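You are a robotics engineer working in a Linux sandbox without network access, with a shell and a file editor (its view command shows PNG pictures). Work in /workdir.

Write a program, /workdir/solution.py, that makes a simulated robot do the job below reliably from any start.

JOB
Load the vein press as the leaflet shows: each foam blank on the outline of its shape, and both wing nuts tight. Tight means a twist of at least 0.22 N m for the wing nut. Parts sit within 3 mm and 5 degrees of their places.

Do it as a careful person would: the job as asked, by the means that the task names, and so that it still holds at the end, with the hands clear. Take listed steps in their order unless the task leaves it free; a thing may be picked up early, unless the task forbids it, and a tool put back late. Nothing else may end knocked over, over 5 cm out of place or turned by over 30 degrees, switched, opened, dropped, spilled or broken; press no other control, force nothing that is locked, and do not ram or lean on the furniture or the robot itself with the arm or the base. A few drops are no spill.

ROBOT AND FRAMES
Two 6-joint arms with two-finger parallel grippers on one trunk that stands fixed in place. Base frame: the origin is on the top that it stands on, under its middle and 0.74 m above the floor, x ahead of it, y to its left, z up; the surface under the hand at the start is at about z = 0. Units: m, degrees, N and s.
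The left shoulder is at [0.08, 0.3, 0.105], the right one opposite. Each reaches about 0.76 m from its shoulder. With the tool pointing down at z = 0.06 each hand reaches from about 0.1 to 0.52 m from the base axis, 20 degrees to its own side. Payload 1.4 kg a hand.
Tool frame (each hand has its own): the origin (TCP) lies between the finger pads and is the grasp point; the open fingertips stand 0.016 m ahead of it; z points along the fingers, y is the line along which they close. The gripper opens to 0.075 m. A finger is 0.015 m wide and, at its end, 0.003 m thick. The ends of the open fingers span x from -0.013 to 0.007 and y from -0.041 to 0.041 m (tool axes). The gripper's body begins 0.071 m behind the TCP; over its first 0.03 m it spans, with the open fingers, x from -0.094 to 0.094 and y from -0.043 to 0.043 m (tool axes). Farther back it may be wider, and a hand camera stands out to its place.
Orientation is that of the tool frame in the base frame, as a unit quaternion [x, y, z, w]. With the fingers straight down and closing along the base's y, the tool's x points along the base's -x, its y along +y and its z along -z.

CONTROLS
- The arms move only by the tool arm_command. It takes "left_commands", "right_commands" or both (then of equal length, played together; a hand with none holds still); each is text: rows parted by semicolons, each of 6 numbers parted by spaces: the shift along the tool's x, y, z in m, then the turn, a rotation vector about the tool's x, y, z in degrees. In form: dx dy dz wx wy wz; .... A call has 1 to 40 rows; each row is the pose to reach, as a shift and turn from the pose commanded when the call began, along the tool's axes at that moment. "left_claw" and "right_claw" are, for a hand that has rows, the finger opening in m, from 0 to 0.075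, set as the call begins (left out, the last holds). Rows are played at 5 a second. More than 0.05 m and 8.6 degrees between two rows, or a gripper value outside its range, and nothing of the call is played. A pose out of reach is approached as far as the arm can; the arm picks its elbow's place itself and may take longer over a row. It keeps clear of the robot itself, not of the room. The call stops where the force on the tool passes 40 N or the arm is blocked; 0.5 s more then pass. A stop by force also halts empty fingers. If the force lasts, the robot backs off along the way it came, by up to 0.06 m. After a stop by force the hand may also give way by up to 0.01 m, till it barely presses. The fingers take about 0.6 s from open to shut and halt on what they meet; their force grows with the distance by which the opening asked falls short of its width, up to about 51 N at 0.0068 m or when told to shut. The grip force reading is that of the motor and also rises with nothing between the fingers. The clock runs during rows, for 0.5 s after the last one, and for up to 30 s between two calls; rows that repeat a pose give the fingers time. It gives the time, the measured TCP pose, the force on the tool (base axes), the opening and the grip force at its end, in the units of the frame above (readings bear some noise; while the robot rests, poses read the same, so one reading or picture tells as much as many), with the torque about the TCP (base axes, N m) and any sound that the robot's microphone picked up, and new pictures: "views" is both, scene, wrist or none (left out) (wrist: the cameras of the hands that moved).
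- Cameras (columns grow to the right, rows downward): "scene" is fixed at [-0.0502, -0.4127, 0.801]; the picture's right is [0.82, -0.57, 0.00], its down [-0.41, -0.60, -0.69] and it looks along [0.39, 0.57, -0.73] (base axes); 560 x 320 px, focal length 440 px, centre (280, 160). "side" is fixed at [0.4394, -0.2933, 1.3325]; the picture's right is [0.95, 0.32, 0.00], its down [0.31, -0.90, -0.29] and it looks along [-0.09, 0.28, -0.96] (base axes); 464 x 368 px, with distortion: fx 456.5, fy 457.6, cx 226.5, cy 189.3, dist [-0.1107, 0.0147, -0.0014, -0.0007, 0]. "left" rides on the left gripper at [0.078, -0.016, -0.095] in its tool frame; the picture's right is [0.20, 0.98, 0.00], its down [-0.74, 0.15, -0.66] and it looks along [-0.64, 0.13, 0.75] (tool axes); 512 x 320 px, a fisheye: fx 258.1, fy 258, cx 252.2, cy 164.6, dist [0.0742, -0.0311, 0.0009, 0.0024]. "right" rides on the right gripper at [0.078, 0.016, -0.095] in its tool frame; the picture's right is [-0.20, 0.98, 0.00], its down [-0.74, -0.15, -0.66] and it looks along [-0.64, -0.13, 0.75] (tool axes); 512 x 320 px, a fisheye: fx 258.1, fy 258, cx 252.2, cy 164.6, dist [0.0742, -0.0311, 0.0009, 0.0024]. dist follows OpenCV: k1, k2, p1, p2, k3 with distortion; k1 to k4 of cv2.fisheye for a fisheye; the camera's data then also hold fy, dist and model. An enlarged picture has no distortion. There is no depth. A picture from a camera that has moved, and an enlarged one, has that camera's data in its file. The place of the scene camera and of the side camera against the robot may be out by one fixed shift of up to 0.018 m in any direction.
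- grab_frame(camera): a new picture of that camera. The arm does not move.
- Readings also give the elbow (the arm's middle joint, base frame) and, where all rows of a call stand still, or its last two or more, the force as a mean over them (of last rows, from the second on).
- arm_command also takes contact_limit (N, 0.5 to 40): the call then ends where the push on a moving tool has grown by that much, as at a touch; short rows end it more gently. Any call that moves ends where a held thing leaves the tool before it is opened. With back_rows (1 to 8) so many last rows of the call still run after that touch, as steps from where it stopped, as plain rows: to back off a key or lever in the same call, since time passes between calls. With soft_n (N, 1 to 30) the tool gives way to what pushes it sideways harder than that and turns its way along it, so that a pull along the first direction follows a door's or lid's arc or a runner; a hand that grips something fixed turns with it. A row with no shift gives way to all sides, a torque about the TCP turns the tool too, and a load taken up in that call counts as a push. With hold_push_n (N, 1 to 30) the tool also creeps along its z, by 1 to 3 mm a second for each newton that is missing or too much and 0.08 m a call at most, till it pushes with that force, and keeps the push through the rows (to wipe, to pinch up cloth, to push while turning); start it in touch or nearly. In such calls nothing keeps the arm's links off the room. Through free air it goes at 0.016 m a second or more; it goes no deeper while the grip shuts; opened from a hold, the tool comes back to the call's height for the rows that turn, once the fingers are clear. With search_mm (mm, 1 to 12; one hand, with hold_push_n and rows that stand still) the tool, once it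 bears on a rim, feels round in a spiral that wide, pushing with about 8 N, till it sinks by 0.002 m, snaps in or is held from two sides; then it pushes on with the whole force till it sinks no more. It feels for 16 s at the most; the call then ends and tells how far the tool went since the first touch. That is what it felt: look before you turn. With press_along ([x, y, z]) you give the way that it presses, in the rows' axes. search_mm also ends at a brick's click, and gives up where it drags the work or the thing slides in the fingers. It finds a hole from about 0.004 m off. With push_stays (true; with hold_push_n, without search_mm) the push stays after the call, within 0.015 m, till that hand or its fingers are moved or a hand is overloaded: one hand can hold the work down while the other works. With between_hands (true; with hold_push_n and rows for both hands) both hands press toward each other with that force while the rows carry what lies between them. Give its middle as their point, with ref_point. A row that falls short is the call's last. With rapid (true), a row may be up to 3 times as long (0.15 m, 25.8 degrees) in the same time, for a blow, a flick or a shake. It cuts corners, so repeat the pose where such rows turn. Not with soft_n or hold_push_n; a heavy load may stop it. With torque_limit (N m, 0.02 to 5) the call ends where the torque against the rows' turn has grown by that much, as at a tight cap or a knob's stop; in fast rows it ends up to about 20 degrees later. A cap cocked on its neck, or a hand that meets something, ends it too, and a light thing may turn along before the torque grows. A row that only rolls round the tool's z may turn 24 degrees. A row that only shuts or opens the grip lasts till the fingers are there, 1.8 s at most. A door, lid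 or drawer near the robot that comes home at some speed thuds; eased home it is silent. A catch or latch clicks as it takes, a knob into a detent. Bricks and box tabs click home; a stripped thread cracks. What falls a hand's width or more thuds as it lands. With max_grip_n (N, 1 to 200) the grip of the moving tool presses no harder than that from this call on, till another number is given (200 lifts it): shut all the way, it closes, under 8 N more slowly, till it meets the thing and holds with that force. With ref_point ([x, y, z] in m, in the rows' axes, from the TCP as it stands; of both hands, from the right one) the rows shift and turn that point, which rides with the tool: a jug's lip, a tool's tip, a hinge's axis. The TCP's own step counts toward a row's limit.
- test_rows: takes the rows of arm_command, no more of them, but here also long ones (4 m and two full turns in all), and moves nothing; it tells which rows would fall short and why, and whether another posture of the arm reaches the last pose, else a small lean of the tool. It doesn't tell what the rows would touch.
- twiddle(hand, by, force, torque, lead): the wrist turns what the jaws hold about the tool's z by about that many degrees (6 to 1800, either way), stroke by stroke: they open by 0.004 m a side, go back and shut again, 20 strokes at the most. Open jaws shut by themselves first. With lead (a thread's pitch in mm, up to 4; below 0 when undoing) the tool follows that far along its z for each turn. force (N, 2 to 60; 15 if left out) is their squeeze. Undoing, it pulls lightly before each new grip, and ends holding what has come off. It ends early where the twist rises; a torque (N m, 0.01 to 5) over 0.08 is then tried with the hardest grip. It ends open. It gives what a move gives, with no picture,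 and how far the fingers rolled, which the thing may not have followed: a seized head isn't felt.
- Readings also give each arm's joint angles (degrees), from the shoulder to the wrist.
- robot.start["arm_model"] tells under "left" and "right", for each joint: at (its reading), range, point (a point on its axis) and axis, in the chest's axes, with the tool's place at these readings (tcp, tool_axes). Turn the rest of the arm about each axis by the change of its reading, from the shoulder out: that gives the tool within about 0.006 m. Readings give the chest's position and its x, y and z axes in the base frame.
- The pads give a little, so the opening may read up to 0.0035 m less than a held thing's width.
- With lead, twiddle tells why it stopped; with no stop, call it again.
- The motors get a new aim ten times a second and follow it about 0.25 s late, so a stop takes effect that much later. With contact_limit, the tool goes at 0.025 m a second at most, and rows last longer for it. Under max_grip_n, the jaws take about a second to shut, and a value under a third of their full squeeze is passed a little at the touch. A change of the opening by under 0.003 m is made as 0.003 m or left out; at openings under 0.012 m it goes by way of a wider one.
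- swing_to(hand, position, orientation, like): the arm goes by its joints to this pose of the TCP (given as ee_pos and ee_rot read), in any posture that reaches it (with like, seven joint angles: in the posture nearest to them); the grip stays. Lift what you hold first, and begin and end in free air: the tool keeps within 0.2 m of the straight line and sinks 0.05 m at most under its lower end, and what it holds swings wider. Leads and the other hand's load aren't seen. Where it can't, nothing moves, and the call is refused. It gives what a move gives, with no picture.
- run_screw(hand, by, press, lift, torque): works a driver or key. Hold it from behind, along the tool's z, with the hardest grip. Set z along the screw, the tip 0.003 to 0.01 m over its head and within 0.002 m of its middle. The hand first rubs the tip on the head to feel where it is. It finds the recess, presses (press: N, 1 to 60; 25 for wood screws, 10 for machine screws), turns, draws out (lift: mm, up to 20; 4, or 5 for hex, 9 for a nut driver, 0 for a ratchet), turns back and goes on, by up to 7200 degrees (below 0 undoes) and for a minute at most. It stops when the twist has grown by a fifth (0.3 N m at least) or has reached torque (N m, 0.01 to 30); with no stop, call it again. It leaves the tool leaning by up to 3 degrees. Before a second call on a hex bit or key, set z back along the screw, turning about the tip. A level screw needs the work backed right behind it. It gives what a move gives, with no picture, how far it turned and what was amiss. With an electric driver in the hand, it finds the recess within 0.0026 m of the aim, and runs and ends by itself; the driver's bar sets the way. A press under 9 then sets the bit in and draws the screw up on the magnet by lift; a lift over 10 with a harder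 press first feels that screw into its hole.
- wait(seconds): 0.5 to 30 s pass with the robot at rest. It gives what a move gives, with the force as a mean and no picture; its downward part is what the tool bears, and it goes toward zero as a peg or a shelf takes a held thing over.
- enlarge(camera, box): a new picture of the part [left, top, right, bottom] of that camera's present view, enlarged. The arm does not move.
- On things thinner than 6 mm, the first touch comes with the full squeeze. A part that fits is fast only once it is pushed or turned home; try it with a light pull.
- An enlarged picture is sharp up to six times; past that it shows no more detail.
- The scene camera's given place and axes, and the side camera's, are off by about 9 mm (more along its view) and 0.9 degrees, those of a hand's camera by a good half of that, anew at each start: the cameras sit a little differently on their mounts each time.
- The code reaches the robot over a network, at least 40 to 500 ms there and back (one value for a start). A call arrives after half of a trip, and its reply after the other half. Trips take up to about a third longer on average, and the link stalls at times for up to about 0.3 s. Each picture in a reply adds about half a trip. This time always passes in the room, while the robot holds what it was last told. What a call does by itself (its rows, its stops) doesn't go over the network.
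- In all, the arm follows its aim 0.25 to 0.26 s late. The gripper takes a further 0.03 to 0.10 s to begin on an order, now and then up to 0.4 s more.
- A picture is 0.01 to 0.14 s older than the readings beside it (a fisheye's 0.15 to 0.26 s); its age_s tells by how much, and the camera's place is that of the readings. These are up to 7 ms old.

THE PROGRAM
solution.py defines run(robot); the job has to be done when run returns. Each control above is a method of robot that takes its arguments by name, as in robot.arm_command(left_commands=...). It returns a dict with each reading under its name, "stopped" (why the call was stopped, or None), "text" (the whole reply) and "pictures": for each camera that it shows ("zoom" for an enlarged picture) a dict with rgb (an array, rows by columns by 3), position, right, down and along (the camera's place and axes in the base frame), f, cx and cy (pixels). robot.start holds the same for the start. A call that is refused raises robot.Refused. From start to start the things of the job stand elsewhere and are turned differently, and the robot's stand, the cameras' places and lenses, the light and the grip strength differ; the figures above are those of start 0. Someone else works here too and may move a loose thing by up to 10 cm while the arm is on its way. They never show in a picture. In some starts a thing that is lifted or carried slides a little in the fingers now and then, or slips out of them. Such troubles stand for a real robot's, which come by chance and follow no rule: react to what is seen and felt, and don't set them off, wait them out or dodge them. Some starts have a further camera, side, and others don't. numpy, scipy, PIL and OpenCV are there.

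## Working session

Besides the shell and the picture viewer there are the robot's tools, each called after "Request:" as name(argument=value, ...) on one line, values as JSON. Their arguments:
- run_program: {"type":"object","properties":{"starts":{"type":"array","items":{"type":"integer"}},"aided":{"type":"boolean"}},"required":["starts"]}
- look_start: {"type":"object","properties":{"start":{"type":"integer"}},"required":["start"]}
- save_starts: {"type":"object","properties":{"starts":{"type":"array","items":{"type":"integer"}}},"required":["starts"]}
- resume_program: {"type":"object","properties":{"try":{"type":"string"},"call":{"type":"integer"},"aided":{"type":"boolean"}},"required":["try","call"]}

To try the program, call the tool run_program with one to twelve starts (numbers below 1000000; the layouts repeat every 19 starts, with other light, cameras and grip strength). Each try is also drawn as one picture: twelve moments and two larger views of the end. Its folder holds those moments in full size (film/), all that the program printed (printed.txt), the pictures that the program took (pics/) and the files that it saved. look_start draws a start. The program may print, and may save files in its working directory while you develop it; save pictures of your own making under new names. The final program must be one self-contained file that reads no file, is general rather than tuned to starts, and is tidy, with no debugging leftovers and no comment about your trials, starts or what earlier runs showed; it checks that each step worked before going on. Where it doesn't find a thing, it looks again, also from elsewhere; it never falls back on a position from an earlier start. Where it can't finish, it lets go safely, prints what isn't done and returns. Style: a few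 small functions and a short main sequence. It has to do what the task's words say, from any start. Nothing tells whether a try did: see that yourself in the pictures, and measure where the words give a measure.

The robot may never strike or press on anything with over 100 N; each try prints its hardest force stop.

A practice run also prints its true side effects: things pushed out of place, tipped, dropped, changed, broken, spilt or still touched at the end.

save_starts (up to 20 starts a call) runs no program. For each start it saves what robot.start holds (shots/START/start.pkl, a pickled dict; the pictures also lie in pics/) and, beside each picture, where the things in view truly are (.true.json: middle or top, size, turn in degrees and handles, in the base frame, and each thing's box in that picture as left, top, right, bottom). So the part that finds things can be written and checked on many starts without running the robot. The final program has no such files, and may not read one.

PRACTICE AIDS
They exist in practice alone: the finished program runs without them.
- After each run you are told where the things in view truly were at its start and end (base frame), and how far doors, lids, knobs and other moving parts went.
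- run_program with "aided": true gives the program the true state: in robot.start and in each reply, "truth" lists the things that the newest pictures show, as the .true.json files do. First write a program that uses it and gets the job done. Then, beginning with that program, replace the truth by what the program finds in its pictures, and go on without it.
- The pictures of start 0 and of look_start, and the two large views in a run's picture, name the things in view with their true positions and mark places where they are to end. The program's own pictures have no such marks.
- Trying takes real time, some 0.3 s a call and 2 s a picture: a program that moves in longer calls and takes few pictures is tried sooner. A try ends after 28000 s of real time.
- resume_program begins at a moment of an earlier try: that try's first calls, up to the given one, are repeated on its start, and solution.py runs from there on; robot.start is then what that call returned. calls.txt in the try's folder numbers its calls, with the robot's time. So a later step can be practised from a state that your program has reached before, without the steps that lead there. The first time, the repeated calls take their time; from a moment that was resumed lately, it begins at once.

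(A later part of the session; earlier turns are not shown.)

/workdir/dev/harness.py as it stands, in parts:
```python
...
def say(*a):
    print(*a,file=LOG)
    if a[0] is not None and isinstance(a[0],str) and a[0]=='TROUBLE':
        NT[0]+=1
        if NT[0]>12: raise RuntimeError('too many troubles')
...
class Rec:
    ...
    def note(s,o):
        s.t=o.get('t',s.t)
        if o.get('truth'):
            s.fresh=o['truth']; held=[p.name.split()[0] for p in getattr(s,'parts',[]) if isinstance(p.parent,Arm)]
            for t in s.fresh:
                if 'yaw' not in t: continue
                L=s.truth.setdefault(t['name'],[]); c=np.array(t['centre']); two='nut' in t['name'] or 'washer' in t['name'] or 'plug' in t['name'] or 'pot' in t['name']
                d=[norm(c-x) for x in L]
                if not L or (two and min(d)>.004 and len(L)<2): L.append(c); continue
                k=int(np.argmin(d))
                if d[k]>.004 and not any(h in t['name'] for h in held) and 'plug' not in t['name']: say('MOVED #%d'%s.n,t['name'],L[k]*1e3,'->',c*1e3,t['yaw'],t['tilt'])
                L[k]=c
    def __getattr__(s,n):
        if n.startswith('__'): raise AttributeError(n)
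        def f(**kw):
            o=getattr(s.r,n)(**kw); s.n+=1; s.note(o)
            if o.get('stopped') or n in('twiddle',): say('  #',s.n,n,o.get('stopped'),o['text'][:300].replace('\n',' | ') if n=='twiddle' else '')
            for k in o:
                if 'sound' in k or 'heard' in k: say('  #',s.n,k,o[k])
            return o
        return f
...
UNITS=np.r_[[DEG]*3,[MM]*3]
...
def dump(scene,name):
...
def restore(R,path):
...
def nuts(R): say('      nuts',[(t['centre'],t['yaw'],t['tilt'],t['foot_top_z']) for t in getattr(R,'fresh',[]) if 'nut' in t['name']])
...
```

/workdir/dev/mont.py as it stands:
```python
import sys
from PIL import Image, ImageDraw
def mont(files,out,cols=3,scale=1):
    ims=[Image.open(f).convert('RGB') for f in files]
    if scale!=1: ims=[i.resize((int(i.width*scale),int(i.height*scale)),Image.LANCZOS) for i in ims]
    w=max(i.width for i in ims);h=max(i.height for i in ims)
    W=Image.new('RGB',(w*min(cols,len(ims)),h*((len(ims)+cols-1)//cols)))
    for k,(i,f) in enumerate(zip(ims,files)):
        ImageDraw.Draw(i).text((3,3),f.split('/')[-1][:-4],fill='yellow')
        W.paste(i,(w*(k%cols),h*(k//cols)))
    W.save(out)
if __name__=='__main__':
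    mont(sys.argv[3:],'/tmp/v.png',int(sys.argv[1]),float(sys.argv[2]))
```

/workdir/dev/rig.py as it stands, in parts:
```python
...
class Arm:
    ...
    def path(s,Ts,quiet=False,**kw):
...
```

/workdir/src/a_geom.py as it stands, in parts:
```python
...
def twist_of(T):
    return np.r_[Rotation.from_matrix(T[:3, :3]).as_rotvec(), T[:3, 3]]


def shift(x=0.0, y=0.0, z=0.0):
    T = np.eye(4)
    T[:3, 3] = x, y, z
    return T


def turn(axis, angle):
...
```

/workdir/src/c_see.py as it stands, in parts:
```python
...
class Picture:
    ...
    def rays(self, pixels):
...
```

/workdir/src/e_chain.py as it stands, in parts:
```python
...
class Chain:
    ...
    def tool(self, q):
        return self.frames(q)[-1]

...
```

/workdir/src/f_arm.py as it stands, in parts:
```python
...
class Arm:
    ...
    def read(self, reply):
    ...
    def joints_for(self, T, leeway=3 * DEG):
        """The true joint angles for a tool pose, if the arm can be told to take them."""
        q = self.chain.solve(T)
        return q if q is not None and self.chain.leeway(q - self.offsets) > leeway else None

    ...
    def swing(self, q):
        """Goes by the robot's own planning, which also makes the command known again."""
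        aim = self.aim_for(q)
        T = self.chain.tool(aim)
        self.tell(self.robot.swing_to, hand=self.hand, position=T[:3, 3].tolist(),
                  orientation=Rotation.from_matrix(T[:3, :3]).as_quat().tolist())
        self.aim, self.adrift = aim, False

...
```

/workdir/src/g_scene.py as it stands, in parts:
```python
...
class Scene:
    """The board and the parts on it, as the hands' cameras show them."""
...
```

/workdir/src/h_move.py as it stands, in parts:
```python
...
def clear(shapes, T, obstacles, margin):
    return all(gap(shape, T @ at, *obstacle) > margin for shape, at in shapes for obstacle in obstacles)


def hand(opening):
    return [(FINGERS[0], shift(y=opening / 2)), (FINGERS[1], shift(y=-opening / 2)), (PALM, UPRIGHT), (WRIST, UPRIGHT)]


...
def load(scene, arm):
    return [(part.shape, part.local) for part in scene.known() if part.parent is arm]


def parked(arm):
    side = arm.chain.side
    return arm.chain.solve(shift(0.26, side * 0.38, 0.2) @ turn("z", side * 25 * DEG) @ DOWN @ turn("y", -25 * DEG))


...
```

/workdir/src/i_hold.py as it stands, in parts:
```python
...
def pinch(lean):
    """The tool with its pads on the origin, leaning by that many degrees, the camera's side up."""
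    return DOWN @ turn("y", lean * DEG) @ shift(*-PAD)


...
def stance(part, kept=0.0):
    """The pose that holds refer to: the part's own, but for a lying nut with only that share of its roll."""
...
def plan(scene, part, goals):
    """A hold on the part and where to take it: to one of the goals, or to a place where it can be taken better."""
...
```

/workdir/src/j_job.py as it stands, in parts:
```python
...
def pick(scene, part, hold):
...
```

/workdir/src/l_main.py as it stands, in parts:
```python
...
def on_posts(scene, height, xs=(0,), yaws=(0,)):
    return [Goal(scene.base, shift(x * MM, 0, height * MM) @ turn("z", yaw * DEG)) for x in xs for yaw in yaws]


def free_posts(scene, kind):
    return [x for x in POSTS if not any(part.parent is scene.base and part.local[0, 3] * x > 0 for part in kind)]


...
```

```bash
cd /workdir/dev; python3 - <<'E'
s=open('harness.py').read()
a=s.index("                L=s.truth.setdefault"); b=s.index("    def __getattr__")
s=s[:a]+'''                L=s.truth.setdefault(t['name'],[]); c=np.array(t['centre'])
                d=[norm(c-x) for x in L]
                if L and min(d)<.004: continue
                if s.n>40 and L and not any(h in t['name'] for h in held) and 'plug' not in t['name']: say('MOVED #%d'%s.n,t['name'],L[int(np.argmin(d))]*1e3,'->',c*1e3,t['yaw'],t['tilt'])
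                L.append(c)
'''+s[b:]
open('harness.py','w').write(s)
E
grep -v MOVED ../runs/037_start23/log.txt | awk '/plan leaf/{f=1} f' | head -90 | cut -c1-190
```

```text
plan leaf blank left 0.0 [  0.  180.    0.   -5.5   0.   13.5] teal mould
   #73 l zoom leaf blank q1.00 moved [ 0.   0.  -0.1 -0.   0.   0.5] err [-0.3  0.3 -0.8 -0.2]
      settle 3.2 [4.4 0.8]
   #76 l zoom leaf blank q1.00 moved [ 0.1  0.1  0.1 -0.7  0.5  0.6] err [-0.2  0.3 -0.8 -0.2]
      settle 1.0 [2.2 0.6]
gripped 0.0439 6.4 [ 0.1 -0.  -0.  -0.7 -0.2  0.4]
   #82 l zoom leaf blank q1.00 moved [-0.   0.4  0.4 -0.1 -0.   0.5] err [-0.7  1.6  0.5  0.2]
  # 83 arm_command stopped in row 4 (left hand): the held thing left the tool; the commanded pose is now the measured one 
TROUBLE stopped in row 4 (left hand): the held thing left the tool; the commanded pose is now the measured one
== checkpoint trouble83 call 83 t 201.6
   #84 l zoom leaf blank q0.22 moved [-0. -0.  0. -0. -0.  0.] err [-27.1  75.7 132.7  21.7]
   #92 l wide wing nut q0.56 moved [ 0. -0.  0.  0.  0.  0.] err [ 1.  -0.7 -0.6  1.5]
   #93 l zoom leaf blank q1.00 moved [ 0.   0.   0.1 -0.  -0.1  0.9] err [-1.7 -3.8 -0.7 -0.8]
   #97 l zoom leaf blank q1.00 moved [ 0.   0.  -0.   0.2 -0.   0.3] err [-1.8 -4.3 -0.6 -0.9]
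plan leaf blank left 5.9 [-173.4   36.9   15.2   -6.4   -0.2   17. ] teal mould
   #100 l zoom leaf blank q0.98 moved [ 0.   0.   0.   0.1 -0.1  0.4] err [-0.6 -2.7 -1.1 -0.5]
      settle 1.0 [2.6 1.2 2.1 0.6]
   #105 l zoom leaf blank q1.00 moved [ 0.1 -0.1 -0.1  0.9  0.2  0.6] err [-0.6 -2.7 -1.1 -0.5]
      settle 1.0 [1.1 2.2 1.5 1.4 3.4 1. ]
gripped 0.0454 0.0 [ 0.1 -0.1 -0.1 -0.4 -0.3 -1. ]
   #115 l zoom leaf blank q0.20 moved [-0. -0. -0.  0.  0.  0.] err [-3.8 -8.4 41.1 11.7]
   #117 l zoom leaf blank q0.95 moved [-0.9  0.6  0.  -0.6 -0.2 -0.7] err [-6.2 -7.2  8.5  1.7]
TROUBLE out of reach
== checkpoint trouble117 call 117 t 281.8
   #119 l zoom leaf blank q0.79 moved [  1.4   3.3  -1.5  -7.5  -0.4 -29.5] err [-3.4 -4.2  1.6 -0.1]
      settle 3.0 [1.3]
   #122 l wide leaf blank q0.04 moved [-0.  0. -0.  0.  0.  0.] err [-168.7   69.8   43.7 -147.8]
   #123 l zoom leaf blank q0.03 moved [ 0.  0. -0.  0. -0. -0.] err [-168.5   70.    43.8 -147.8]
      settle 1.5 [0.9]
   #125 l zoom leaf blank q0.02 moved [-0. -0. -0.  0. -0. -0.] err [-169.    72.4    8.5 -147.5]
TROUBLE the leaf blank is not in the hand
== checkpoint trouble127 call 127 t 307.1
   #132 l wide press base q0.59 moved [-0.  0.  0.  0.  0.  0.] err [-0.  0.  0.  0.]
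   #132 l wide petal blank q0.55 moved [ 0.  0.  0.  0. -0.  0.] err [-0.2  0.3 -1.5 -0.3]
   #133 l zoom leaf blank q1.00 moved [0.  0.1 0.1 0.  0.1 0.8] err [-3.8 -4.9 -0.2 -0.1]
   #137 l zoom leaf blank q1.00 moved [ 0.1  0.  -0.   0.  -0.2  0.3] err [-4.  -4.9 -0.  -0. ]
plan leaf blank left 5.9 [-173.4   36.9   15.2   -6.4   -0.2   17. ] teal mould
   #140 l zoom leaf blank q0.98 moved [ 0.   0.   0.1 -0.1 -0.1  0.3] err [-4.6 -5.2 -0.5 -0.1]
      settle 3.2 [1.]
   #142 l zoom leaf blank q1.00 moved [ 0.1 -0.   0.3 -1.4  0.5  0.5] err [-4.6 -5.2 -0.5 -0.1]
      settle 1.0 [2.  1.3 2.2 1.4 2.  2.5]
gripped 0.0437 0.2 [ 0.1  0.   0.2  0.6 -0.5 -1.3]
   #152 l zoom leaf blank q0.87 moved [ -2.7  -6.1 -14.6   0.3   0.1 -25. ] err [-12.9 -13.8  14.1   2.6]
TROUBLE out of reach
== checkpoint trouble152 call 152 t 371.0
   #154 l zoom leaf blank q0.98 moved [  1.    3.3  -2.9  -7.5  -0.2 -15.6] err [-9.7 -9.2  4.2 -0.4]
      settle 3.0 [0.5]
   #157 l wide leaf blank q0.04 moved [-0. -0. -0. -0.  0. -0.] err [-178.5   61.9   44.  -130.8]
   #158 l zoom leaf blank q0.03 moved [-0.  0. -0.  0.  0.  0.] err [-178.6   62.6   43.8 -130.7]
      settle 1.5 [2.1 2.2 1.1]
   #162 l zoom leaf blank q0.02 moved [-0.  0. -0. -0.  0.  0.] err [-177.4   61.2    8.7 -130.8]
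TROUBLE the leaf blank is not in the hand
== checkpoint trouble164 call 164 t 400.0
   #169 l wide wing nut q0.53 moved [-0.  0.  0.  0.  0.  0.] err [ 0.7 -0.4  0.3  1.6]
   #170 l zoom leaf blank q1.00 moved [-0.4  0.2  0.   0.2  0.1  1.1] err [-5.8 -7.1  0.8 -0.6]
   #173 l wide wing nut q0.49 moved [ 0. -0. -0.  0. -0. -0.] err [ 0.7 -0.4  0.3  1.5]
   #174 l zoom leaf blank q1.00 moved [ 2.3 -0.1  0.1 -0.   0.1 -0.1] err [-5.9 -7.2  0.4 -0.5]
plan leaf blank left 2.5 [  0.  180.    0.   -5.5   0.   16. ] teal mould
   #176 l wide press base q0.60 moved [-0.  0.  0.  0.  0. -0.] err [0. 0. 0. 0.]
   #177 l zoom leaf blank q1.00 moved [-1.   0.9  0.3 -0.1  0.1  0.7] err [-4.6 -5.3  0.5 -0.4]
      settle 3.2 [0.7]
   #179 l zoom leaf blank q1.00 moved [-0.   0.1 -0.   0.4  0.7  0.1] err [-4.6 -5.3  0.5 -0.3]
      settle 1.0 [3.4 2.4 1.1 0.8]
gripped 0.0438 9.2 [-0.   0.   0.1 -0.  -0.1 -0.5]
   #187 l zoom leaf blank q0.94 moved [ 0.6  0.5 -0.   0.5 -0.   0.4] err [-5.9 -4.6  1.4 -0.2]
      settle 3.0 [0.7]
   #191 l zoom press base q0.99 moved [ 0.  -0.   0.   0.2  0.  -0. ] err [0. 0. 0. 0.]
   #193 l zoom leaf blank q0.99 moved [ 0.3 -0.  -0.  -0.  -0.   0.1] err [-0.5  0.8  1.5 -0.3]
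   #193 l zoom teal mould q1.00 moved [ 0.   0.   0.  -0.  -0.1  0. ] err [ 0.6  0.4  0.  -0.1]
      settle 1.5 [0.9]
   #195 l zoom teal mould q1.00 moved [ 0.2 -0.1  0.   0.6  0.8  0.3] err [ 0.6  0.4  0.  -0.1]
   #196 l zoom teal mould q1.00 moved [-0.   0.1 -0.  -0.  -0.  -0.2] err [ 0.6  0.3  0.  -0.1]
   #197 l zoom leaf blank q0.99 moved [-0.   0.   0.  -0.1  0.   0.2] err [-0.3  0.8  1.2  0.2]
   #197 l zoom teal mould q1.00 moved [-0.  0.  0. -0.  0.  0.] err [ 0.6  0.3  0.  -0.1]
      settle 0.7 [1.8 0.3]
   #201 l zoom teal mould q0.98 moved [ 0.1  0.   0.1 -0.7  0.7 -0.1] err [ 0.6  0.3  0.  -0.1]
   #202 l zoom teal mould q1.00 moved [-0.   0.  -0.  -0.  -0.  -0.1] err [ 0.6  0.3  0.  -0.1]
   #203 l zoom leaf blank q0.96 moved [ 0.1  0.4  0.  -0.1 -0.   0.3] err [ 0.3  0.5  1.7 -0. ]
   #203 l zoom teal mould q1.00 moved [-0. -0.  0.  0.  0.  0.] err [ 0.6  0.3  0.  -0.1]
   #204 REPORT leaf blank believed [ 1.5 -1.6 31.7 -0.   0.5] true [ 2. -2. 30.  0.  1.]
      settle 0.7 [1.4 0.7 0.9 0.5]
   #210 l zoom teal mould q0.98 moved [-0.  -0.1 -0.1  0.7 -0.3  0.1] err [ 0.6  0.3  0.  -0.1]
   #211 l zoom teal mould q1.00 moved [ 0.   0.   0.  -0.   0.  -0.1] err [ 0.6  0.3  0.  -0.1]
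   #212 l zoom leaf blank q0.98 moved [-0.1 -0.3  0.   0.   0.  -0.1] err [-0.3  0.5  1.7  0. ]
   #212 l zoom teal mould q0.96 moved [ 0.  0. -0. -0.  0.  0.] err [ 0.6  0.3  0.  -0.1]
   #213 REPORT leaf blank believed [ 0.5 -2.3 32.6  0.   0.1] true [ 1. -2. 31.  0.  2.]
   #217 l zoom leaf blank q0.97 moved [ 0.  -0.1  0.3 -0.5  0.1  0.5] err [-0.2 -0.2  0.4  0. ]
   #218 l zoom teal mould q1.00 moved [ 0. -0.  0.  0. -0. -0.] err [ 0.6  0.2  0.  -0. ]
   #219 l zoom teal mould q1.00 moved [ 0.  -0.  -0.   0.  -0.   0.1] err [ 0.6  0.2  0.  -0. ]
placed [ 0.  -0.4  0.   0.3  0.2  0.8]
```

```bash
cd /workdir/dev; ls ../runs/037_start23/ov | awk -F. '$1>75 && $1<165' | tr '\n' ' '; python3 mont.py 4 0.7 ../runs/037_start23/ov/00{76,82,84,93}.jpg ../runs/037_start23/ov/0{105,115,117,119,142,152,154,187}.jpg; sed -n '76,128p' ../runs/037_start23/calls.txt | cut -c1-110
```

```text
0076.jpg 0082.jpg 0084.jpg 0089.jpg 0092.jpg 0093.jpg 0096.jpg 0097.jpg 0099.jpg 0100.jpg 0105.jpg 0115.jpg 0117.jpg 0119.jpg 0122.jpg 0123.jpg 0125.jpg 0129.jpg 0132.jpg 0133.jpg 0136.jpg 0137.jpg 0139.jpg 0140.jpg 0142.jpg 0152.jpg 0154.jpg 0157.jpg 0158.jpg 0162.jpg 76 183.2 s enlarge
77 186.8 s arm_command
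78 190.2 s arm_command
79 193.4 s arm_command
80 197.0 s arm_command
81 198.8 s arm_command
82 199.2 s enlarge
83 201.6 s arm_command
84 201.9 s enlarge
85 202.5 s grab_frame
86 207.8 s arm_command
87 208.9 s swing_to
88 214.8 s arm_command
89 215.2 s grab_frame
90 219.6 s arm_command
91 219.9 s grab_frame
92 220.4 s grab_frame
93 221.2 s enlarge
94 229.2 s arm_command
95 229.5 s grab_frame
96 230.0 s grab_frame
97 230.7 s enlarge
98 238.9 s arm_command
99 239.2 s grab_frame
100 239.9 s enlarge
101 243.8 s arm_command
102 247.0 s arm_command
103 250.2 s arm_command
104 253.6 s arm_command
105 253.9 s enlarge
106 257.6 s arm_command
107 260.9 s arm_command
108 264.2 s arm_command
109 267.5 s arm_command
110 270.8 s arm_command
111 274.0 s arm_command
112 277.3 s arm_command
113 279.8 s arm_command
114 281.8 s arm_command
115 282.2 s enlarge
116 282.7 s grab_frame
117 284.0 s enlarge
118 285.6 s arm_command
119 286.0 s enlarge
120 291.9 s arm_command
121 295.2 s arm_command
122 295.6 s grab_frame
123 296.2 s enlarge
124 300.3 s arm_command
125 300.7 s enlarge
126 301.3 s grab_frame
127 307.1 s arm_command
128 313.3 s arm_command
```

View /tmp/v.png

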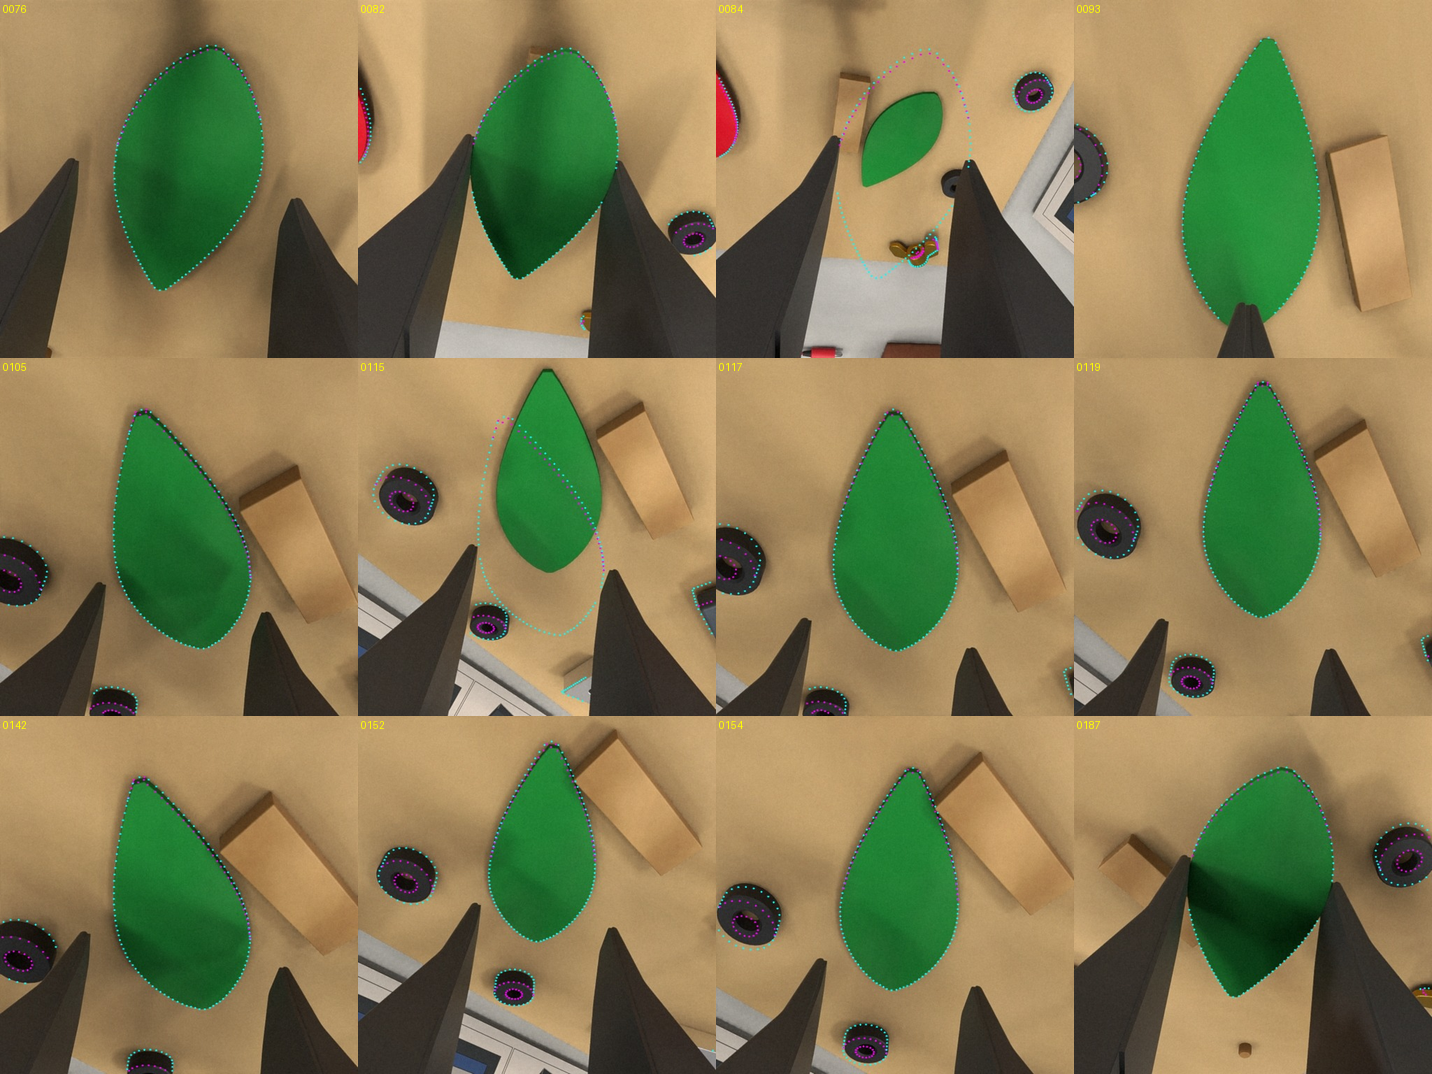

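```bash
cd /workdir/dev; grep -v MOVED ../runs/037_start23/log.txt | awk '/plan blue/{f=1} /plan washer/{f=0} f' | grep -v "zoom.*q[01]\.\(9\|00\)" | cut -c1-170 | head -80
```

```text
plan blue mould left 0.0 [  0.  180.    0.    1.5   0.   19. ] press base
      settle 3.2 [0.7]
      settle 1.0 [1.  0.5]
gripped 0.0554 57.2 [-0.1 -0.   0.  -0.3 -0.1 -0.1]
      settle 3.0 [3.9 1.8]
   #322 l zoom press base q0.70 moved [ 0.  -0.   0.1 -0.2 -0.1  0. ] err [-0. -0. -0.  0.]
      settle 1.0 [1.3 0.4]
      settle 0.5 [1.3 0.5]
   #334 REPORT blue mould believed [ -0.2  -0.4 104.8   0.1   0.2] true [  0.   0. 104.   0.   0.]
down 38 [0. 0.] [-0.1 -0.1  0.1  0.5 -0.2 -1.1] [-2.6, 0.6, -2.6]
down 24 [0. 0.] [-0.4 -0.1  0.   0.1  0.5 -1.5] [0.1, -0.1, -1.9]
down 10 [0. 0.] [-0.8 -0.5  0.  -0.6  1.2 -7.7] [0.9, 0.7, 2.3]
TROUBLE the blue mould does not go down
== checkpoint trouble337 call 337 t 737.8
      settle 3.0 [0.5]
   #344 l zoom press base q0.87 moved [-0.   0.   0.1 -0.1 -0.1  0. ] err [-0.  0. -0.  0.]
      settle 1.0 [0.7]
      settle 0.5 [0.5 0.4]
   #355 REPORT blue mould believed [  0.2   0.1 104.6  -0.3   0. ] true [  0.   0. 104.   0.   0.]
down 38 [0. 0.] [-0.2 -0.2 -0.2 -1.   0.6 -0.9] [1.2, 0.2, -0.8]
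down 24 [0. 0.] [ 0.1 -0.  -0.1  0.  -0.4 -1.2] [-2.0, 1.5, -2.3]
down 10 [0. 0.] [-0.3 -0.1 -0.1 -0.5 -0.2 -1.3] [-0.1, 0.4, -1.8]
down -1 [0. 0.] [-0.3 -0.1  0.1 -0.3  0.1 -2.2] [0.4, -1.1, -0.8]
   #360 REPORT blue mould believed [ 0.3  0.2 56.1 -0.1  0.3] true [ 1.  0. 56.  0.  1.]
placed [ 0.   0.1 -0.   0.6 -0.2 -0. ]
== checkpoint blue2 call 365 t 781.6
plan clamp bar left 0.0 [  0.  180.    0.    1.5   0.   19. ] press base
      settle 3.2 [4.1 2.6]
      settle 1.0 [1.2 0.2]
gripped 0.0314 57.3 [ 0.1 -0.2 -0.1 -0.5 -0.5 -0.7]
      settle 3.0 [7.4 3.1 1.3]
   #386 l zoom press base q0.86 moved [-0.  -0.  -0.1 -0.2  0.1 -0. ] err [0. 0. 0. 0.]
      settle 1.0 [0.8]
   #393 l zoom clamp bar q0.65 moved [-2.6 -4.5 -1.6 -0.2  1.5 -6.6] err [ 1.9  1.6 -7.8 -1.4]
   #394 l zoom clamp bar q0.82 moved [ 1.3 -0.6 -0.1  0.   0.2  0.1] err [ 2.   1.1 -7.8 -1.5]
      settle 0.5 [0.4]
   #396 REPORT clamp bar believed [  0.5   0.3 104.9  -0.1   0.4] true [  3.  -2. 112.   2.   6.]
down 24 [0. 0.] [ 0.   0.2 -0.3  0.1 -1.  -0.8] [0.4, -0.5, -2.6]
down 10 [0. 0.] [-0.5  0.3 -0.5  2.   0.1 -6.4] [-0.7, -0.3, 1.0]
TROUBLE the clamp bar does not go down
== checkpoint trouble398 call 398 t 843.7
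   #400 l zoom clamp bar q0.68 moved [ 0.4  6.   1.7 10.6 -1.5  4. ] err [ 1.2 -8.7 -2.9  0.4]
      settle 3.0 [2.3]
      settle 1.0 [0.8]
   #415 l zoom clamp bar q0.16 moved [-0.  0. -0.  0.  0. -0.] err [ 0.   0.2 -1.4  0. ]
      settle 0.5 [0.4]
   #418 REPORT clamp bar believed [ -0.2   0.2 105.   -0.2   0.2] true [ -1.   0. 107.   0.   1.]
down 24 [0. 0.] [-0.  -0.1 -0.1 -0.4  0.3 -0.5] [0.0, -0.2, -1.0]
down 10 [0. 0.] [-0.2 -0.  -0.3  0.2  0.6 -1.5] [1.1, 0.2, -1.0]
down -1 [0. 0.] [-0.  -0.2 -0.1 -1.  -0.  -1.2] [-0.2, 0.3, -2.6]
   #422 REPORT clamp bar believed [ 1.1 -0.  69.2  0.1  0.2] true [ 0. -1. 71.  0.  1.]
placed [-0.  -0.7 -0.1 -0.3 -0.  -0.8]
== checkpoint clamp4 call 427 t 882.3
```

```bash
cd /workdir/dev; grep -v MOVED ../runs/037_start23/log.txt | awk '/checkpoint down0/{f=1} f' | cut -c1-170 | head -70
```

```text
== checkpoint down0 call 648 t 1471.5
plan wing nut left 1.6666666666666667 [ 98.9 -98.9  44.    0.    8.1  24.5] board
TROUBLE out of reach
== checkpoint trouble649 call 649 t 1474.3
   #654 l zoom wing nut q0.98 moved [-0.7  0.3  7.6 -0.2 -0.2  0.2] err [ 0.1 -1.1  0.6  0.1]
   #660 r wide wing nut q0.84 moved [-0.1  0.7  1.7 -0.9  3.1  6.5] err [ 0.1 -0.9  0.6  0.2]
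   #661 r zoom wing nut q0.95 moved [ 0.3  0.1  0.8 -0.3  0.2  0.1] err [ 0.1 -0.7  0.6  0.3]
plan wing nut left 1.6666666666666667 [ 98.9 -98.9  44.    0.    8.1  24.5] board
TROUBLE out of reach
== checkpoint trouble663 call 663 t 1506.9
   #668 l zoom wing nut q0.91 moved [ 0.   0.5  0.4 -0.3  0.1 -0.2] err [ 0.1 -0.5  0.5  0.6]
   #674 r wide wing nut q0.82 moved [-0.2  0.3 -0.1 -1.   2.1  3.8] err [ 0.1 -0.3  0.5  0.6]
   #675 r zoom wing nut q0.97 moved [-0.2 -0.  -0.1 -0.   0.2 -0. ] err [ 0.  -0.3  0.5  0.6]
plan wing nut left 1.6666666666666667 [ 98.9 -98.9  44.    0.    8.1  24.5] board
TROUBLE out of reach
== checkpoint trouble677 call 677 t 1545.5
   #682 l zoom wing nut q0.99 moved [-0.1  0.8  2.6 -0.4 -0.2 -0.1] err [ 0.1 -0.1  0.2  0.2]
   #686 l zoom wing nut q0.90 moved [-0.   0.1  0.3 -0.  -0.1  0.1] err [ 0.1 -0.6 -0.   0.3]
plan wing nut left 1.6666666666666667 [ 98.9 -98.9  44.    0.    8.1  24.5] board
TROUBLE out of reach
== checkpoint trouble687 call 687 t 1566.2
   #692 l zoom wing nut q0.95 moved [-0.9 -0.  -0.7  0.1  0.1  0.2] err [-0.3  0.1  0.5  0.3]
   #696 l zoom wing nut q0.99 moved [-0.1 -0.   0.   0.   0.1  0. ] err [-0.  -0.3  0.3  0.2]
plan wing nut left 1.6666666666666667 [ 98.9 -98.9  44.    0.    8.1  24.5] board
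TROUBLE out of reach
== checkpoint trouble697 call 697 t 1582.1
   #705 r zoom wing nut q0.96 moved [ 0.2 -0.2 -0.7 -0.2  0.1  0. ] err [ 0.1 -0.2  0.4  0.5]
   #713 r zoom wing nut q0.98 moved [-0.   0.  -0.  -0.   0.2  0. ] err [ 0.1 -0.1  0.3  0.5]
plan wing nut left 1.6666666666666667 [ 98.9 -98.9  44.    0.    8.1  24.5] board
TROUBLE out of reach
Traceback (most recent call last):
  File "/workdir/src/j_job.py", line 243, in bring
    pick(scene, part, hold)
    ~~~~^^^^^^^^^^^^^^^^^^^
  File "/workdir/src/j_job.py", line 59, in pick
    travel(scene, arm, above(HOVER), opening_for(hold.width, hold.slack))
    ~~~~~~^^^^^^^^^^^^^^^^^^^^^^^^^^^^^^^^^^^^^^^^^^^^^^^^^^^^^^^^^^^^^^^
  File "/workdir/src/h_move.py", line 97, in travel
    drive(scene, arm, goal, opening)
    ~~~~~^^^^^^^^^^^^^^^^^^^^^^^^^^^
  File "/workdir/src/h_move.py", line 86, in drive
    arm.play(aims + aims[-1:] * 2, claw=opening)
    ~~~~~~~~^^^^^^^^^^^^^^^^^^^^^^^^^^^^^^^^^^^^
  File "/workdir/src/f_arm.py", line 96, in play
    raise (Stiff if "torque grew" in why else Slipped if "left the tool" in why else Trouble)(why)
harness.Trouble: out of reach

During handling of the above exception, another exception occurred:

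Traceback (most recent call last):
  File "/workdir/dev/harness.py", line 115, in full
    try: main(R)
         ~~~~^^^
  File "/workdir/src/l_main.py", line 73, in run
    clamp(scene)
    ~~~~~^^^^^^^
  File "/workdir/src/l_main.py", line 47, in clamp
    bring(scene, nut, on_posts(scene, 92.3, free_posts(scene, scene.nuts), range(0, 360, 10)))
    ~~~~~^^^^^^^^^^^^^^^^^^^^^^^^^^^^^^^^^^^^^^^^^^^^^^^^^^^^^^^^^^^^^^^^^^^^^^^^^^^^^^^^^^^^^
  File "/workdir/src/j_job.py", line 252, in bring
    recover(scene, trouble)
    ~~~~~~~^^^^^^^^^^^^^^^^
  File "/workdir/src/j_job.py", line 221, in recover
    say("TROUBLE", trouble)
    ~~~^^^^^^^^^^^^^^^^^^^^
  File "/workdir/dev/harness.py", line 12, in say
    if NT[0]>12: raise RuntimeError('too many troubles')
                 ^^^^^^^^^^^^^^^^^^^^^^^^^^^^^^^^^^^^^^^
RuntimeError: too many troubles
```

```bash
cd /workdir/dev; grep -v MOVED ../runs/037_start23/log.txt | awk '/#334/{f=1} /#355/{f=0} f' | cut -c1-170 | head -30; ls ../runs/037_start23 | tr '\n' ' '; cat why.py | head -30; cat t1.py | head -20
```

```text
   #334 REPORT blue mould believed [ -0.2  -0.4 104.8   0.1   0.2] true [  0.   0. 104.   0.   0.]
down 38 [0. 0.] [-0.1 -0.1  0.1  0.5 -0.2 -1.1] [-2.6, 0.6, -2.6]
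down 24 [0. 0.] [-0.4 -0.1  0.   0.1  0.5 -1.5] [0.1, -0.1, -1.9]
down 10 [0. 0.] [-0.8 -0.5  0.  -0.6  1.2 -7.7] [0.9, 0.7, 2.3]
TROUBLE the blue mould does not go down
== checkpoint trouble337 call 337 t 737.8
   #339 l zoom blue mould q1.00 moved [-0.3  0.  -0.1  0.1 -0.3  0.6] err [-1.5  0.2  0.7 -0.1]
   #340 l zoom blue mould q1.00 moved [ 0.3  0.3  0.1 -0.1  0.2 -0.5] err [-1.3  0.2  0.3  0. ]
      settle 3.0 [0.5]
   #344 l zoom press base q0.87 moved [-0.   0.   0.1 -0.1 -0.1  0. ] err [-0.  0. -0.  0.]
   #345 l zoom press base q1.00 moved [-0.  -0.  -0.1  0.1 -0.1  0. ] err [ 0.  0. -0.  0.]
   #346 l zoom blue mould q1.00 moved [ 0.2 -0.1 -0.   0.   0.1 -0.2] err [-0.6 -0.   0.6 -0.1]
   #346 l zoom press base q0.98 moved [ 0.   0.  -0.  -0.1  0.   0. ] err [-0.  0.  0.  0.]
   #347 l zoom blue mould q1.00 moved [-0.1 -0.1 -0.   0.  -0.   0. ] err [-0.7 -0.1  0.6 -0.1]
      settle 1.0 [0.7]
   #351 l zoom blue mould q1.00 moved [-0.9 -1.   0.   0.1 -0.  -3.7] err [ 0.3 -0.1  0.6  0.1]
   #352 l zoom blue mould q1.00 moved [ 0.9  0.2 -0.  -0.1  0.1 -0.5] err [ 0.3 -0.1  0.1  0. ]
      settle 0.5 [0.5 0.4]
blue2.pkl calls.txt clamp4.pkl cream3.pkl down0.pkl film film.png leaf5.pkl log.txt ov petal6.pkl pics printed.txt solution.py survey.pkl teal1.pkl trouble117.pkl trouble127.pkl trouble152.pkl trouble164.pkl trouble337.pkl trouble398.pkl trouble649.pkl trouble663.pkl trouble677.pkl trouble687.pkl trouble697.pkl trouble83.pkl washer7.pkl washer8.pkl wing9.pkl from off4 import *
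import harness
def why(scene, part, T, hold, rise=HOVER):
    tool, shapes = T @ hold.tool, hand(opening_for(hold.width))
    for z in (0,rise):
        q=hold.arm.chain.solve(shift(z=z)@tool)
        if q is None: return 'far'
        if hold.arm.joints_for(shift(z=z) @ tool, 4 * DEG) is None: return 'lim%s'%np.round(q/DEG)
    g=lambda ss,ob:min(gap(s,tool@at,*o) for s,at in ss for o in ob)*1e3
    return 'gr%.1f cl%.1f palm%.1f wrist%.1f'%(g(shapes[:2],ground(scene)),g(shapes[:2],clutter(scene,part)),g(shapes[2:3],ground(scene)+clutter(scene,part)),g(shapes[3:],ground(scene)+clutter(scene,part)))
if __name__=='__main__':
  R=Fake(None); S=restore(R,'/tmp/s21.pkl') if os.path.exists('/tmp/s21.pkl') else None
  if S is None:
    R,S,shots=loadshots('/workdir/runs/011_start21'); S.take_stock(shots); R.n=R.t=0; dump(S,'/tmp/s21')
  for p,g in ((S.teal,on_posts(S,12)[0]),(S.leaf,on_posts(S,28)[0])):
    for h in upright_holds(S,p):
        if h.arm.hand=='left' and abs(h.tool[0,3])<.025 and h.cost<3.1: print(p.name,twist_of(h.tool)/UNITS,why(S,p,p.T,h),'|',why(S,p,g.anchor.T@g.local,h,headroom(S,g)))
from why import *
R=Fake(None); S=restore(R,'/workdir/runs/015_start19/leaf.pkl')
p=S.cream; g=on_posts(S,31)[0]
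for flip in (0,1):
  p.local=p.local@turn('z',math.pi)
  for h in upright_holds(S,p)[:6]:
    if h.arm.hand=='left': print(p.name,twist_of(h.tool)/UNITS,why(S,p,p.T,h),'|',why(S,p,g.anchor.T@g.local,h,headroom(S,g)))
print(twist_of(p.T)/UNITS, np.sqrt(np.diag(S.belief.spread[p.slot,p.slot]))/UNITS,twist_of(S.board.T)/UNITS,twist_of(S.base.T)/UNITS,[a.errors/DEG for a in S.arms])
```

```bash
cd /workdir/dev; python3 - <<'E'
s=open('harness.py').read()
s=s.replace("""            for k in o:
                if 'sound' in k""","""            for k in o:
                if 'out of reach' in k: say('  #',s.n,k[:200],str(o[k])[:300])
                if 'sound' in k""")
s+='''
def resume(path,todo):
    def go(robot):
        R=Rec(robot); t0=time.time()
        try:
            scene=restore(R,path); todo(scene)
        except Exception: say(traceback.format_exc()); print('CRASH',traceback.format_exc().splitlines()[-1])
        say('END calls',R.n,'t',R.t,'real',round(time.time()-t0))
    return go
'''
open('harness.py','w').write(s)
E
cat > ../solution.py <<'E'
import sys; sys.path.insert(0,'/workdir/dev')
from harness import *
def todo(scene):
    nut=scene.nuts[1]
    hold,goal=plan(scene,nut,on_posts(scene, 92.3, free_posts(scene, scene.nuts), range(0, 360, 10)))
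    say(hold.arm.joints_for(shift(z=HOVER)@stance(nut,.3)@hold.tool)/DEG, twist_of(nut.T)/UNITS)
    try: pick(scene,nut,hold)
    except Trouble as t: say(t, hold.arm.reply['text'])
run=resume('/workdir/runs/037_start23/down0.pkl',todo)
E
```

```text
(no output)
```

Request:
resume_program(try="037_start23", call=648, aided=true)

```text
start 23: the program ran to its end; ended at 1475 s after 1 calls; force stops 0; side effects: none; picture: runs/038_start23/film.png
truly, at the start (base frame, m): press base middle [0.33, 0.2, 0.056], turned -90.0 degrees; teal mould middle [0.355, 0.415, 0.016], turned -90.0 degrees; foam leaf blank middle [0.363, 0.029, 0.019], turned -90.0 degrees; cream mould middle [0.45, 0.415, 0.016], turned -90.0 degrees; foam petal blank middle [0.275, 0.03, 0.019], turned -90.0 degrees; blue mould middle [0.248, 0.447, 0.016], turned 83.0 degrees; clamp bar middle [0.429, 0.217, 0.016], turned -70.0 degrees; thick washer middle [0.475, 0.066, 0.014], turned 60.0 degrees; thick washer middle [0.45, -0.015, 0.014], turned 90.0 degrees; wing nut middle [0.439, -0.091, 0.018], turned -150.0 degrees; wing nut middle [0.207, 0.174, 0.018], turned -135.0 degrees; red plug middle [0.376, -0.309, 0.007], turned -90.0 degrees; red plug middle [0.376, -0.381, 0.007], turned -90.0 degrees; press work board middle [0.35, 0.2, 0.009], turned -90.0 degrees; red lead middle [0.267, -0.345, 0.003]; white plug middle [0.376, -0.458, 0.007], turned -90.0 degrees
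truly, at the end (base frame, m): press base middle [0.33, 0.2, 0.056], turned -90.0 degrees; teal mould middle [0.329, 0.2, 0.03], turned -90.0 degrees; foam leaf blank middle [0.328, 0.199, 0.039], turned -90.0 degrees; cream mould middle [0.33, 0.2, 0.047], turned -90.0 degrees; foam petal blank middle [0.33, 0.199, 0.055], turned -90.0 degrees; blue mould middle [0.33, 0.199, 0.064], turned -90.0 degrees; clamp bar middle [0.33, 0.2, 0.078], turned -90.0 degrees; thick washer middle [0.33, 0.27, 0.089], turned 65.0 degrees; thick washer middle [0.33, 0.13, 0.089], turned 99.0 degrees; wing nut middle [0.33, 0.27, 0.106], turned 163.0 degrees; wing nut middle [0.208, 0.176, 0.017], turned -135.0 degrees; press work board middle [0.35, 0.2, 0.009], turned -90.0 degrees; red lead middle [0.267, -0.345, 0.003]; red plug middle [0.376, -0.381, 0.007], turned -90.0 degrees; red plug middle [0.376, -0.309, 0.007], turned -90.0 degrees; white plug middle [0.376, -0.458, 0.007], turned -90.0 degrees
```

```bash
cd /workdir; cut -c1-900 runs/038_start23/log.txt | head -30; cat dev/reach.py | head -40
```

```text
[ 28.8 -50.6 152.   39.3  79.5  -9.7] [ 36.7 -98.5 -96.6 229.3 173.4  17.3]
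  # 649 left hand out of reach, approached as far as the arm can row 7 (row 7: the arm would meet the robot's body; short by 0.01 m and 2.0 degrees)
out of reach t: 1474.4
left_ee_pos: [0.2325, 0.2023, 0.1194]
left_ee_rot: [0.27, 0.908, -0.124, 0.296]
left_ft_force: [1.7, 0.0, 2.2]
left_ft_torque: [0.01, 0.04, 0.0]
left_grip_width: 0.0586
left_grasp_force: 0.3
left_joint angles: [22.7, -42.5, 0.0, 137.6, 48.7, 79.9, -7.3]
left_elbow: [-0.086, 0.361, 0.2999]
left hand out of reach, approached as far as the arm can: row 7 (row 7: the arm would meet the robot's body; short by 0.01 m and 2.0 degrees)
right_ee_pos: [0.2476, -0.3724, 0.2003]
right_ee_rot: [0.192, 0.961, -0.037, 0.196]
right_ft_force: [0.3, 0.4, 0.1]
right_ft_torque: [-0.03, 0.0, 0.05]
right_grip_width: 0.0569
right_grasp_force: 0.1
right_joint angles: [-21.1, -23.9, 0.0, 106.2, 74.7, 90.4, 1.4]
right_elbow: [-0.0211, -0.2688, 0.3457]
left joints allow a turn about the tool's z of: [120.0, -140.0]
chest position: [-0.0001, -0.0, 0.105]
chest axes: [[1.0, 0.0, 0.0], [0.0, 1.0, 0.0], [0.0, 0.0, 1.0]]
END calls 649 t 1474.4 real 2
import pickle,json,numpy as np
from kin import *
np.set_printoptions(precision=3,suppress=True,linewidth=200)
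st=pickle.load(open('../shots/0/start.pkl','rb'))
C=Chain(st,'left'); print(C.foot,C.r0,C.l1,C.l2,C.l3,C.l4,np.degrees(C.bend)); print(np.degrees(C.rng))
print('J4 for tool down; rows r (wrist radius), cols z')
for r in np.arange(.12,.62,.04):
    o=[]
    for z in (.02,.06,.1,.115,.13,.15):
        T=tool([C.foot[0]+r-.044,C.foot[1],z],0); T[:3,3]+= -T[:3,:3]@C.l4*[1,1,0]*0
        T=tool([0,0,z]); T[:2,3]=C.foot[:2]+[r,0]+(T[:3,:3]@C.l4)[:2]
        q,e=C.ik(T); o.append(np.degrees(q[3]) if e==0 else np.nan)
    print('%.2f'%r,np.round(o,1))
for s in range(19):
    st=pickle.load(open(f'../shots/{s}/start.pkl','rb')); th={}
    for c in ('scene','side','left','right'):
        try:
            for t in json.load(open(f'../shots/{s}/pics/000_{c}.true.json'))['things']: th[(t['name'],tuple(t['centre']))]=t
        except FileNotFoundError: pass
    b=[t for t in th.values() if t['name']=='press base']
    CL,CR=Chain(st,'left'),Chain(st,'right')
    if b:
        b=b[0]; a=np.radians(b['yaw']); P=[np.array(b['centre'][:2])+k*.07*np.array([np.cos(a),np.sin(a)]) for k in(-1,1)]
        print(s,CL.foot,b['centre'][:2],b['yaw'],'L',[round(np.linalg.norm(p-CL.foot[:2]),2) for p in P],'R',[round(np.linalg.norm(p-CR.foot[:2]),2) for p in P],[(t['centre'],t['yaw'],t['tilt']) for t in th.values() if t['name']=='wing nut'])
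```

```bash
cd /workdir; cat > solution.py <<'E'
import sys; sys.path.insert(0,'/workdir/dev')
from harness import *
def run(robot):
    scene=Scene(robot); rng=np.random.default_rng(1); out=[]
    for arm in scene.arms: arm.swing(parked(arm))
    arm=scene.arms[0]; n=0
    while n<400:
        T=shift(rng.uniform(.08,.32),rng.uniform(-.15,.55),rng.uniform(.02,.16))@turn('z',rng.uniform(-3.14,3.14))@pinch(rng.uniform(-90,75))
        q=arm.joints_for(T,4*DEG)
        if q is None or not clear(hand(.06),T,[(TABLE,UPRIGHT)],0): continue
        if n%2 and q[2]<115*DEG: continue
        aims=list(np.linspace(arm.aim,q,41)[1:]); origin=inv(arm.chain.tool(arm.aim))
        rows=";".join(" ".join(f"{v:.6f}" for v in np.r_[t[3:], t[:3]/DEG]) for t in [twist_of(origin@arm.chain.tool(a)) for a in aims])
        n+=1
        try: r=robot.test_rows(left_commands=rows)
        except robot.Refused as e: out.append((aims,'REF '+str(e))); continue
        out.append((aims,r['text']))
    pickle.dump(out,open('rays.pkl','wb'))
E
```

```text
(no output)
```

Request:
run_program(starts=[23], aided=true)

```text
start 23: the program ran to its end; ended at 152 s after 402 calls; force stops 0; side effects: none; picture: runs/039_start23/film.png
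truly, at the start (base frame, m): press base middle [0.33, 0.2, 0.056], turned -90.0 degrees; teal mould middle [0.355, 0.415, 0.016], turned -90.0 degrees; foam leaf blank middle [0.363, 0.029, 0.019], turned -90.0 degrees; cream mould middle [0.45, 0.415, 0.016], turned -90.0 degrees; foam petal blank middle [0.275, 0.03, 0.019], turned -90.0 degrees; blue mould middle [0.248, 0.447, 0.016], turned 83.0 degrees; clamp bar middle [0.429, 0.217, 0.016], turned -70.0 degrees; thick washer middle [0.475, 0.066, 0.014], turned 60.0 degrees; thick washer middle [0.45, -0.015, 0.014], turned 90.0 degrees; wing nut middle [0.439, -0.091, 0.018], turned -150.0 degrees; wing nut middle [0.207, 0.174, 0.018], turned -135.0 degrees; red plug middle [0.376, -0.309, 0.007], turned -90.0 degrees; red plug middle [0.376, -0.381, 0.007], turned -90.0 degrees; press work board middle [0.35, 0.2, 0.009], turned -90.0 degrees; red lead middle [0.267, -0.345, 0.003]; white plug middle [0.376, -0.458, 0.007], turned -90.0 degrees
truly, at the end (base frame, m): press base middle [0.33, 0.2, 0.056], turned -90.0 degrees; teal mould middle [0.355, 0.415, 0.016], turned -90.0 degrees; foam leaf blank middle [0.363, 0.029, 0.019], turned -90.0 degrees; cream mould middle [0.45, 0.415, 0.016], turned -90.0 degrees; foam petal blank middle [0.275, 0.03, 0.019], turned -90.0 degrees; blue mould middle [0.248, 0.447, 0.016], turned 83.0 degrees; clamp bar middle [0.429, 0.217, 0.016], turned -70.0 degrees; thick washer middle [0.475, 0.066, 0.014], turned 60.0 degrees; thick washer middle [0.45, -0.015, 0.014], turned 90.0 degrees; wing nut middle [0.439, -0.091, 0.018], turned -150.0 degrees; wing nut middle [0.207, 0.174, 0.018], turned -135.0 degrees; red lead middle [0.267, -0.345, 0.003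]; red plug middle [0.376, -0.381, 0.007], turned -90.0 degrees; white plug middle [0.376, -0.458, 0.007], turned -90.0 degrees; red plug middle [0.376, -0.309, 0.007], turned -90.0 degrees; press work board middle [0.35, 0.2, 0.009], turned -90.0 degrees
```

```bash
cd /workdir/dev; cat > t2.py <<'E'
import pickle,re,collections
out=pickle.load(open('../runs/039_start23/rays.pkl','rb'))
c=collections.Counter(re.sub(r'[\d.]+','N',t)[:150] for a,t in out)
for k,v in c.most_common(12): print(v,repr(k))
for a,t in out:
    if 'body' in t: print(t[:900]); break
E
python3 t2.py; python3 mont.py 2 1 ../runs/038_start23/film.png ../start0/pics/000_side.png
```

```text
311 'every row is in reach'
11 "left hand would fall short: row N (row N: the arm would meet the robot's body; short by N m and N degrees; no clear posture reaches the last pose from"
7 "left hand would fall short: row N, N (row N: the arm would meet the robot's body; short by N m and N degrees; no clear posture reaches the last pose f"
5 "left hand would fall short: row N, N, N, N (row N: the arm would meet the robot's body; short by N m and N degrees; no clear posture reaches the last "
5 "left hand would fall short: row N, N, N (row N: the arm would meet the robot's body; short by N m and N degrees; no clear posture reaches the last pos"
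5 "left hand would fall short: row N, N, N, N, N, N, N, N, N, N, N, N, N (row N: the arm would meet the robot's body; short by N m and N degrees; no clea"
4 "left hand would fall short: row N, N, N, N, N, N, N, N (row N: the arm would meet the robot's body; short by N m and N degrees; no clear posture reach"
4 "left hand would fall short: row N, N, N, N, N, N, N, N, N, N, N, N, N, N, N (row N: the arm would meet the robot's body; short by N m and N degrees; n"
4 'left hand would fall short: row N (row N: joint N at its end (N is at the shoulder); short by N m and N degrees; another posture of the arm reaches th'
3 "left hand would fall short: row N, N, N, N, N, N, N, N, N, N, N, N (row N: the arm would meet the robot's body; short by N m and N degrees; no clear p"
3 'left hand would fall short: row N, N, N, N, N, N, N, N (row N: joint N at its end (N is at the shoulder); short by N m and N degrees; another posture '
3 "left hand would fall short: row N, N, N, N, N, N, N, N, N (row N: the arm would meet the robot's body; short by N m and N degrees; no clear posture re"
left hand would fall short: row 37, 38, 39, 40 (row 37: the arm would meet the robot's body; short by 0.008 m and 5.0 degrees; no clear posture reaches the last pose from here; it does with the tool turned by [20.0, 22.0, -3.0] degrees about the base axes)
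```

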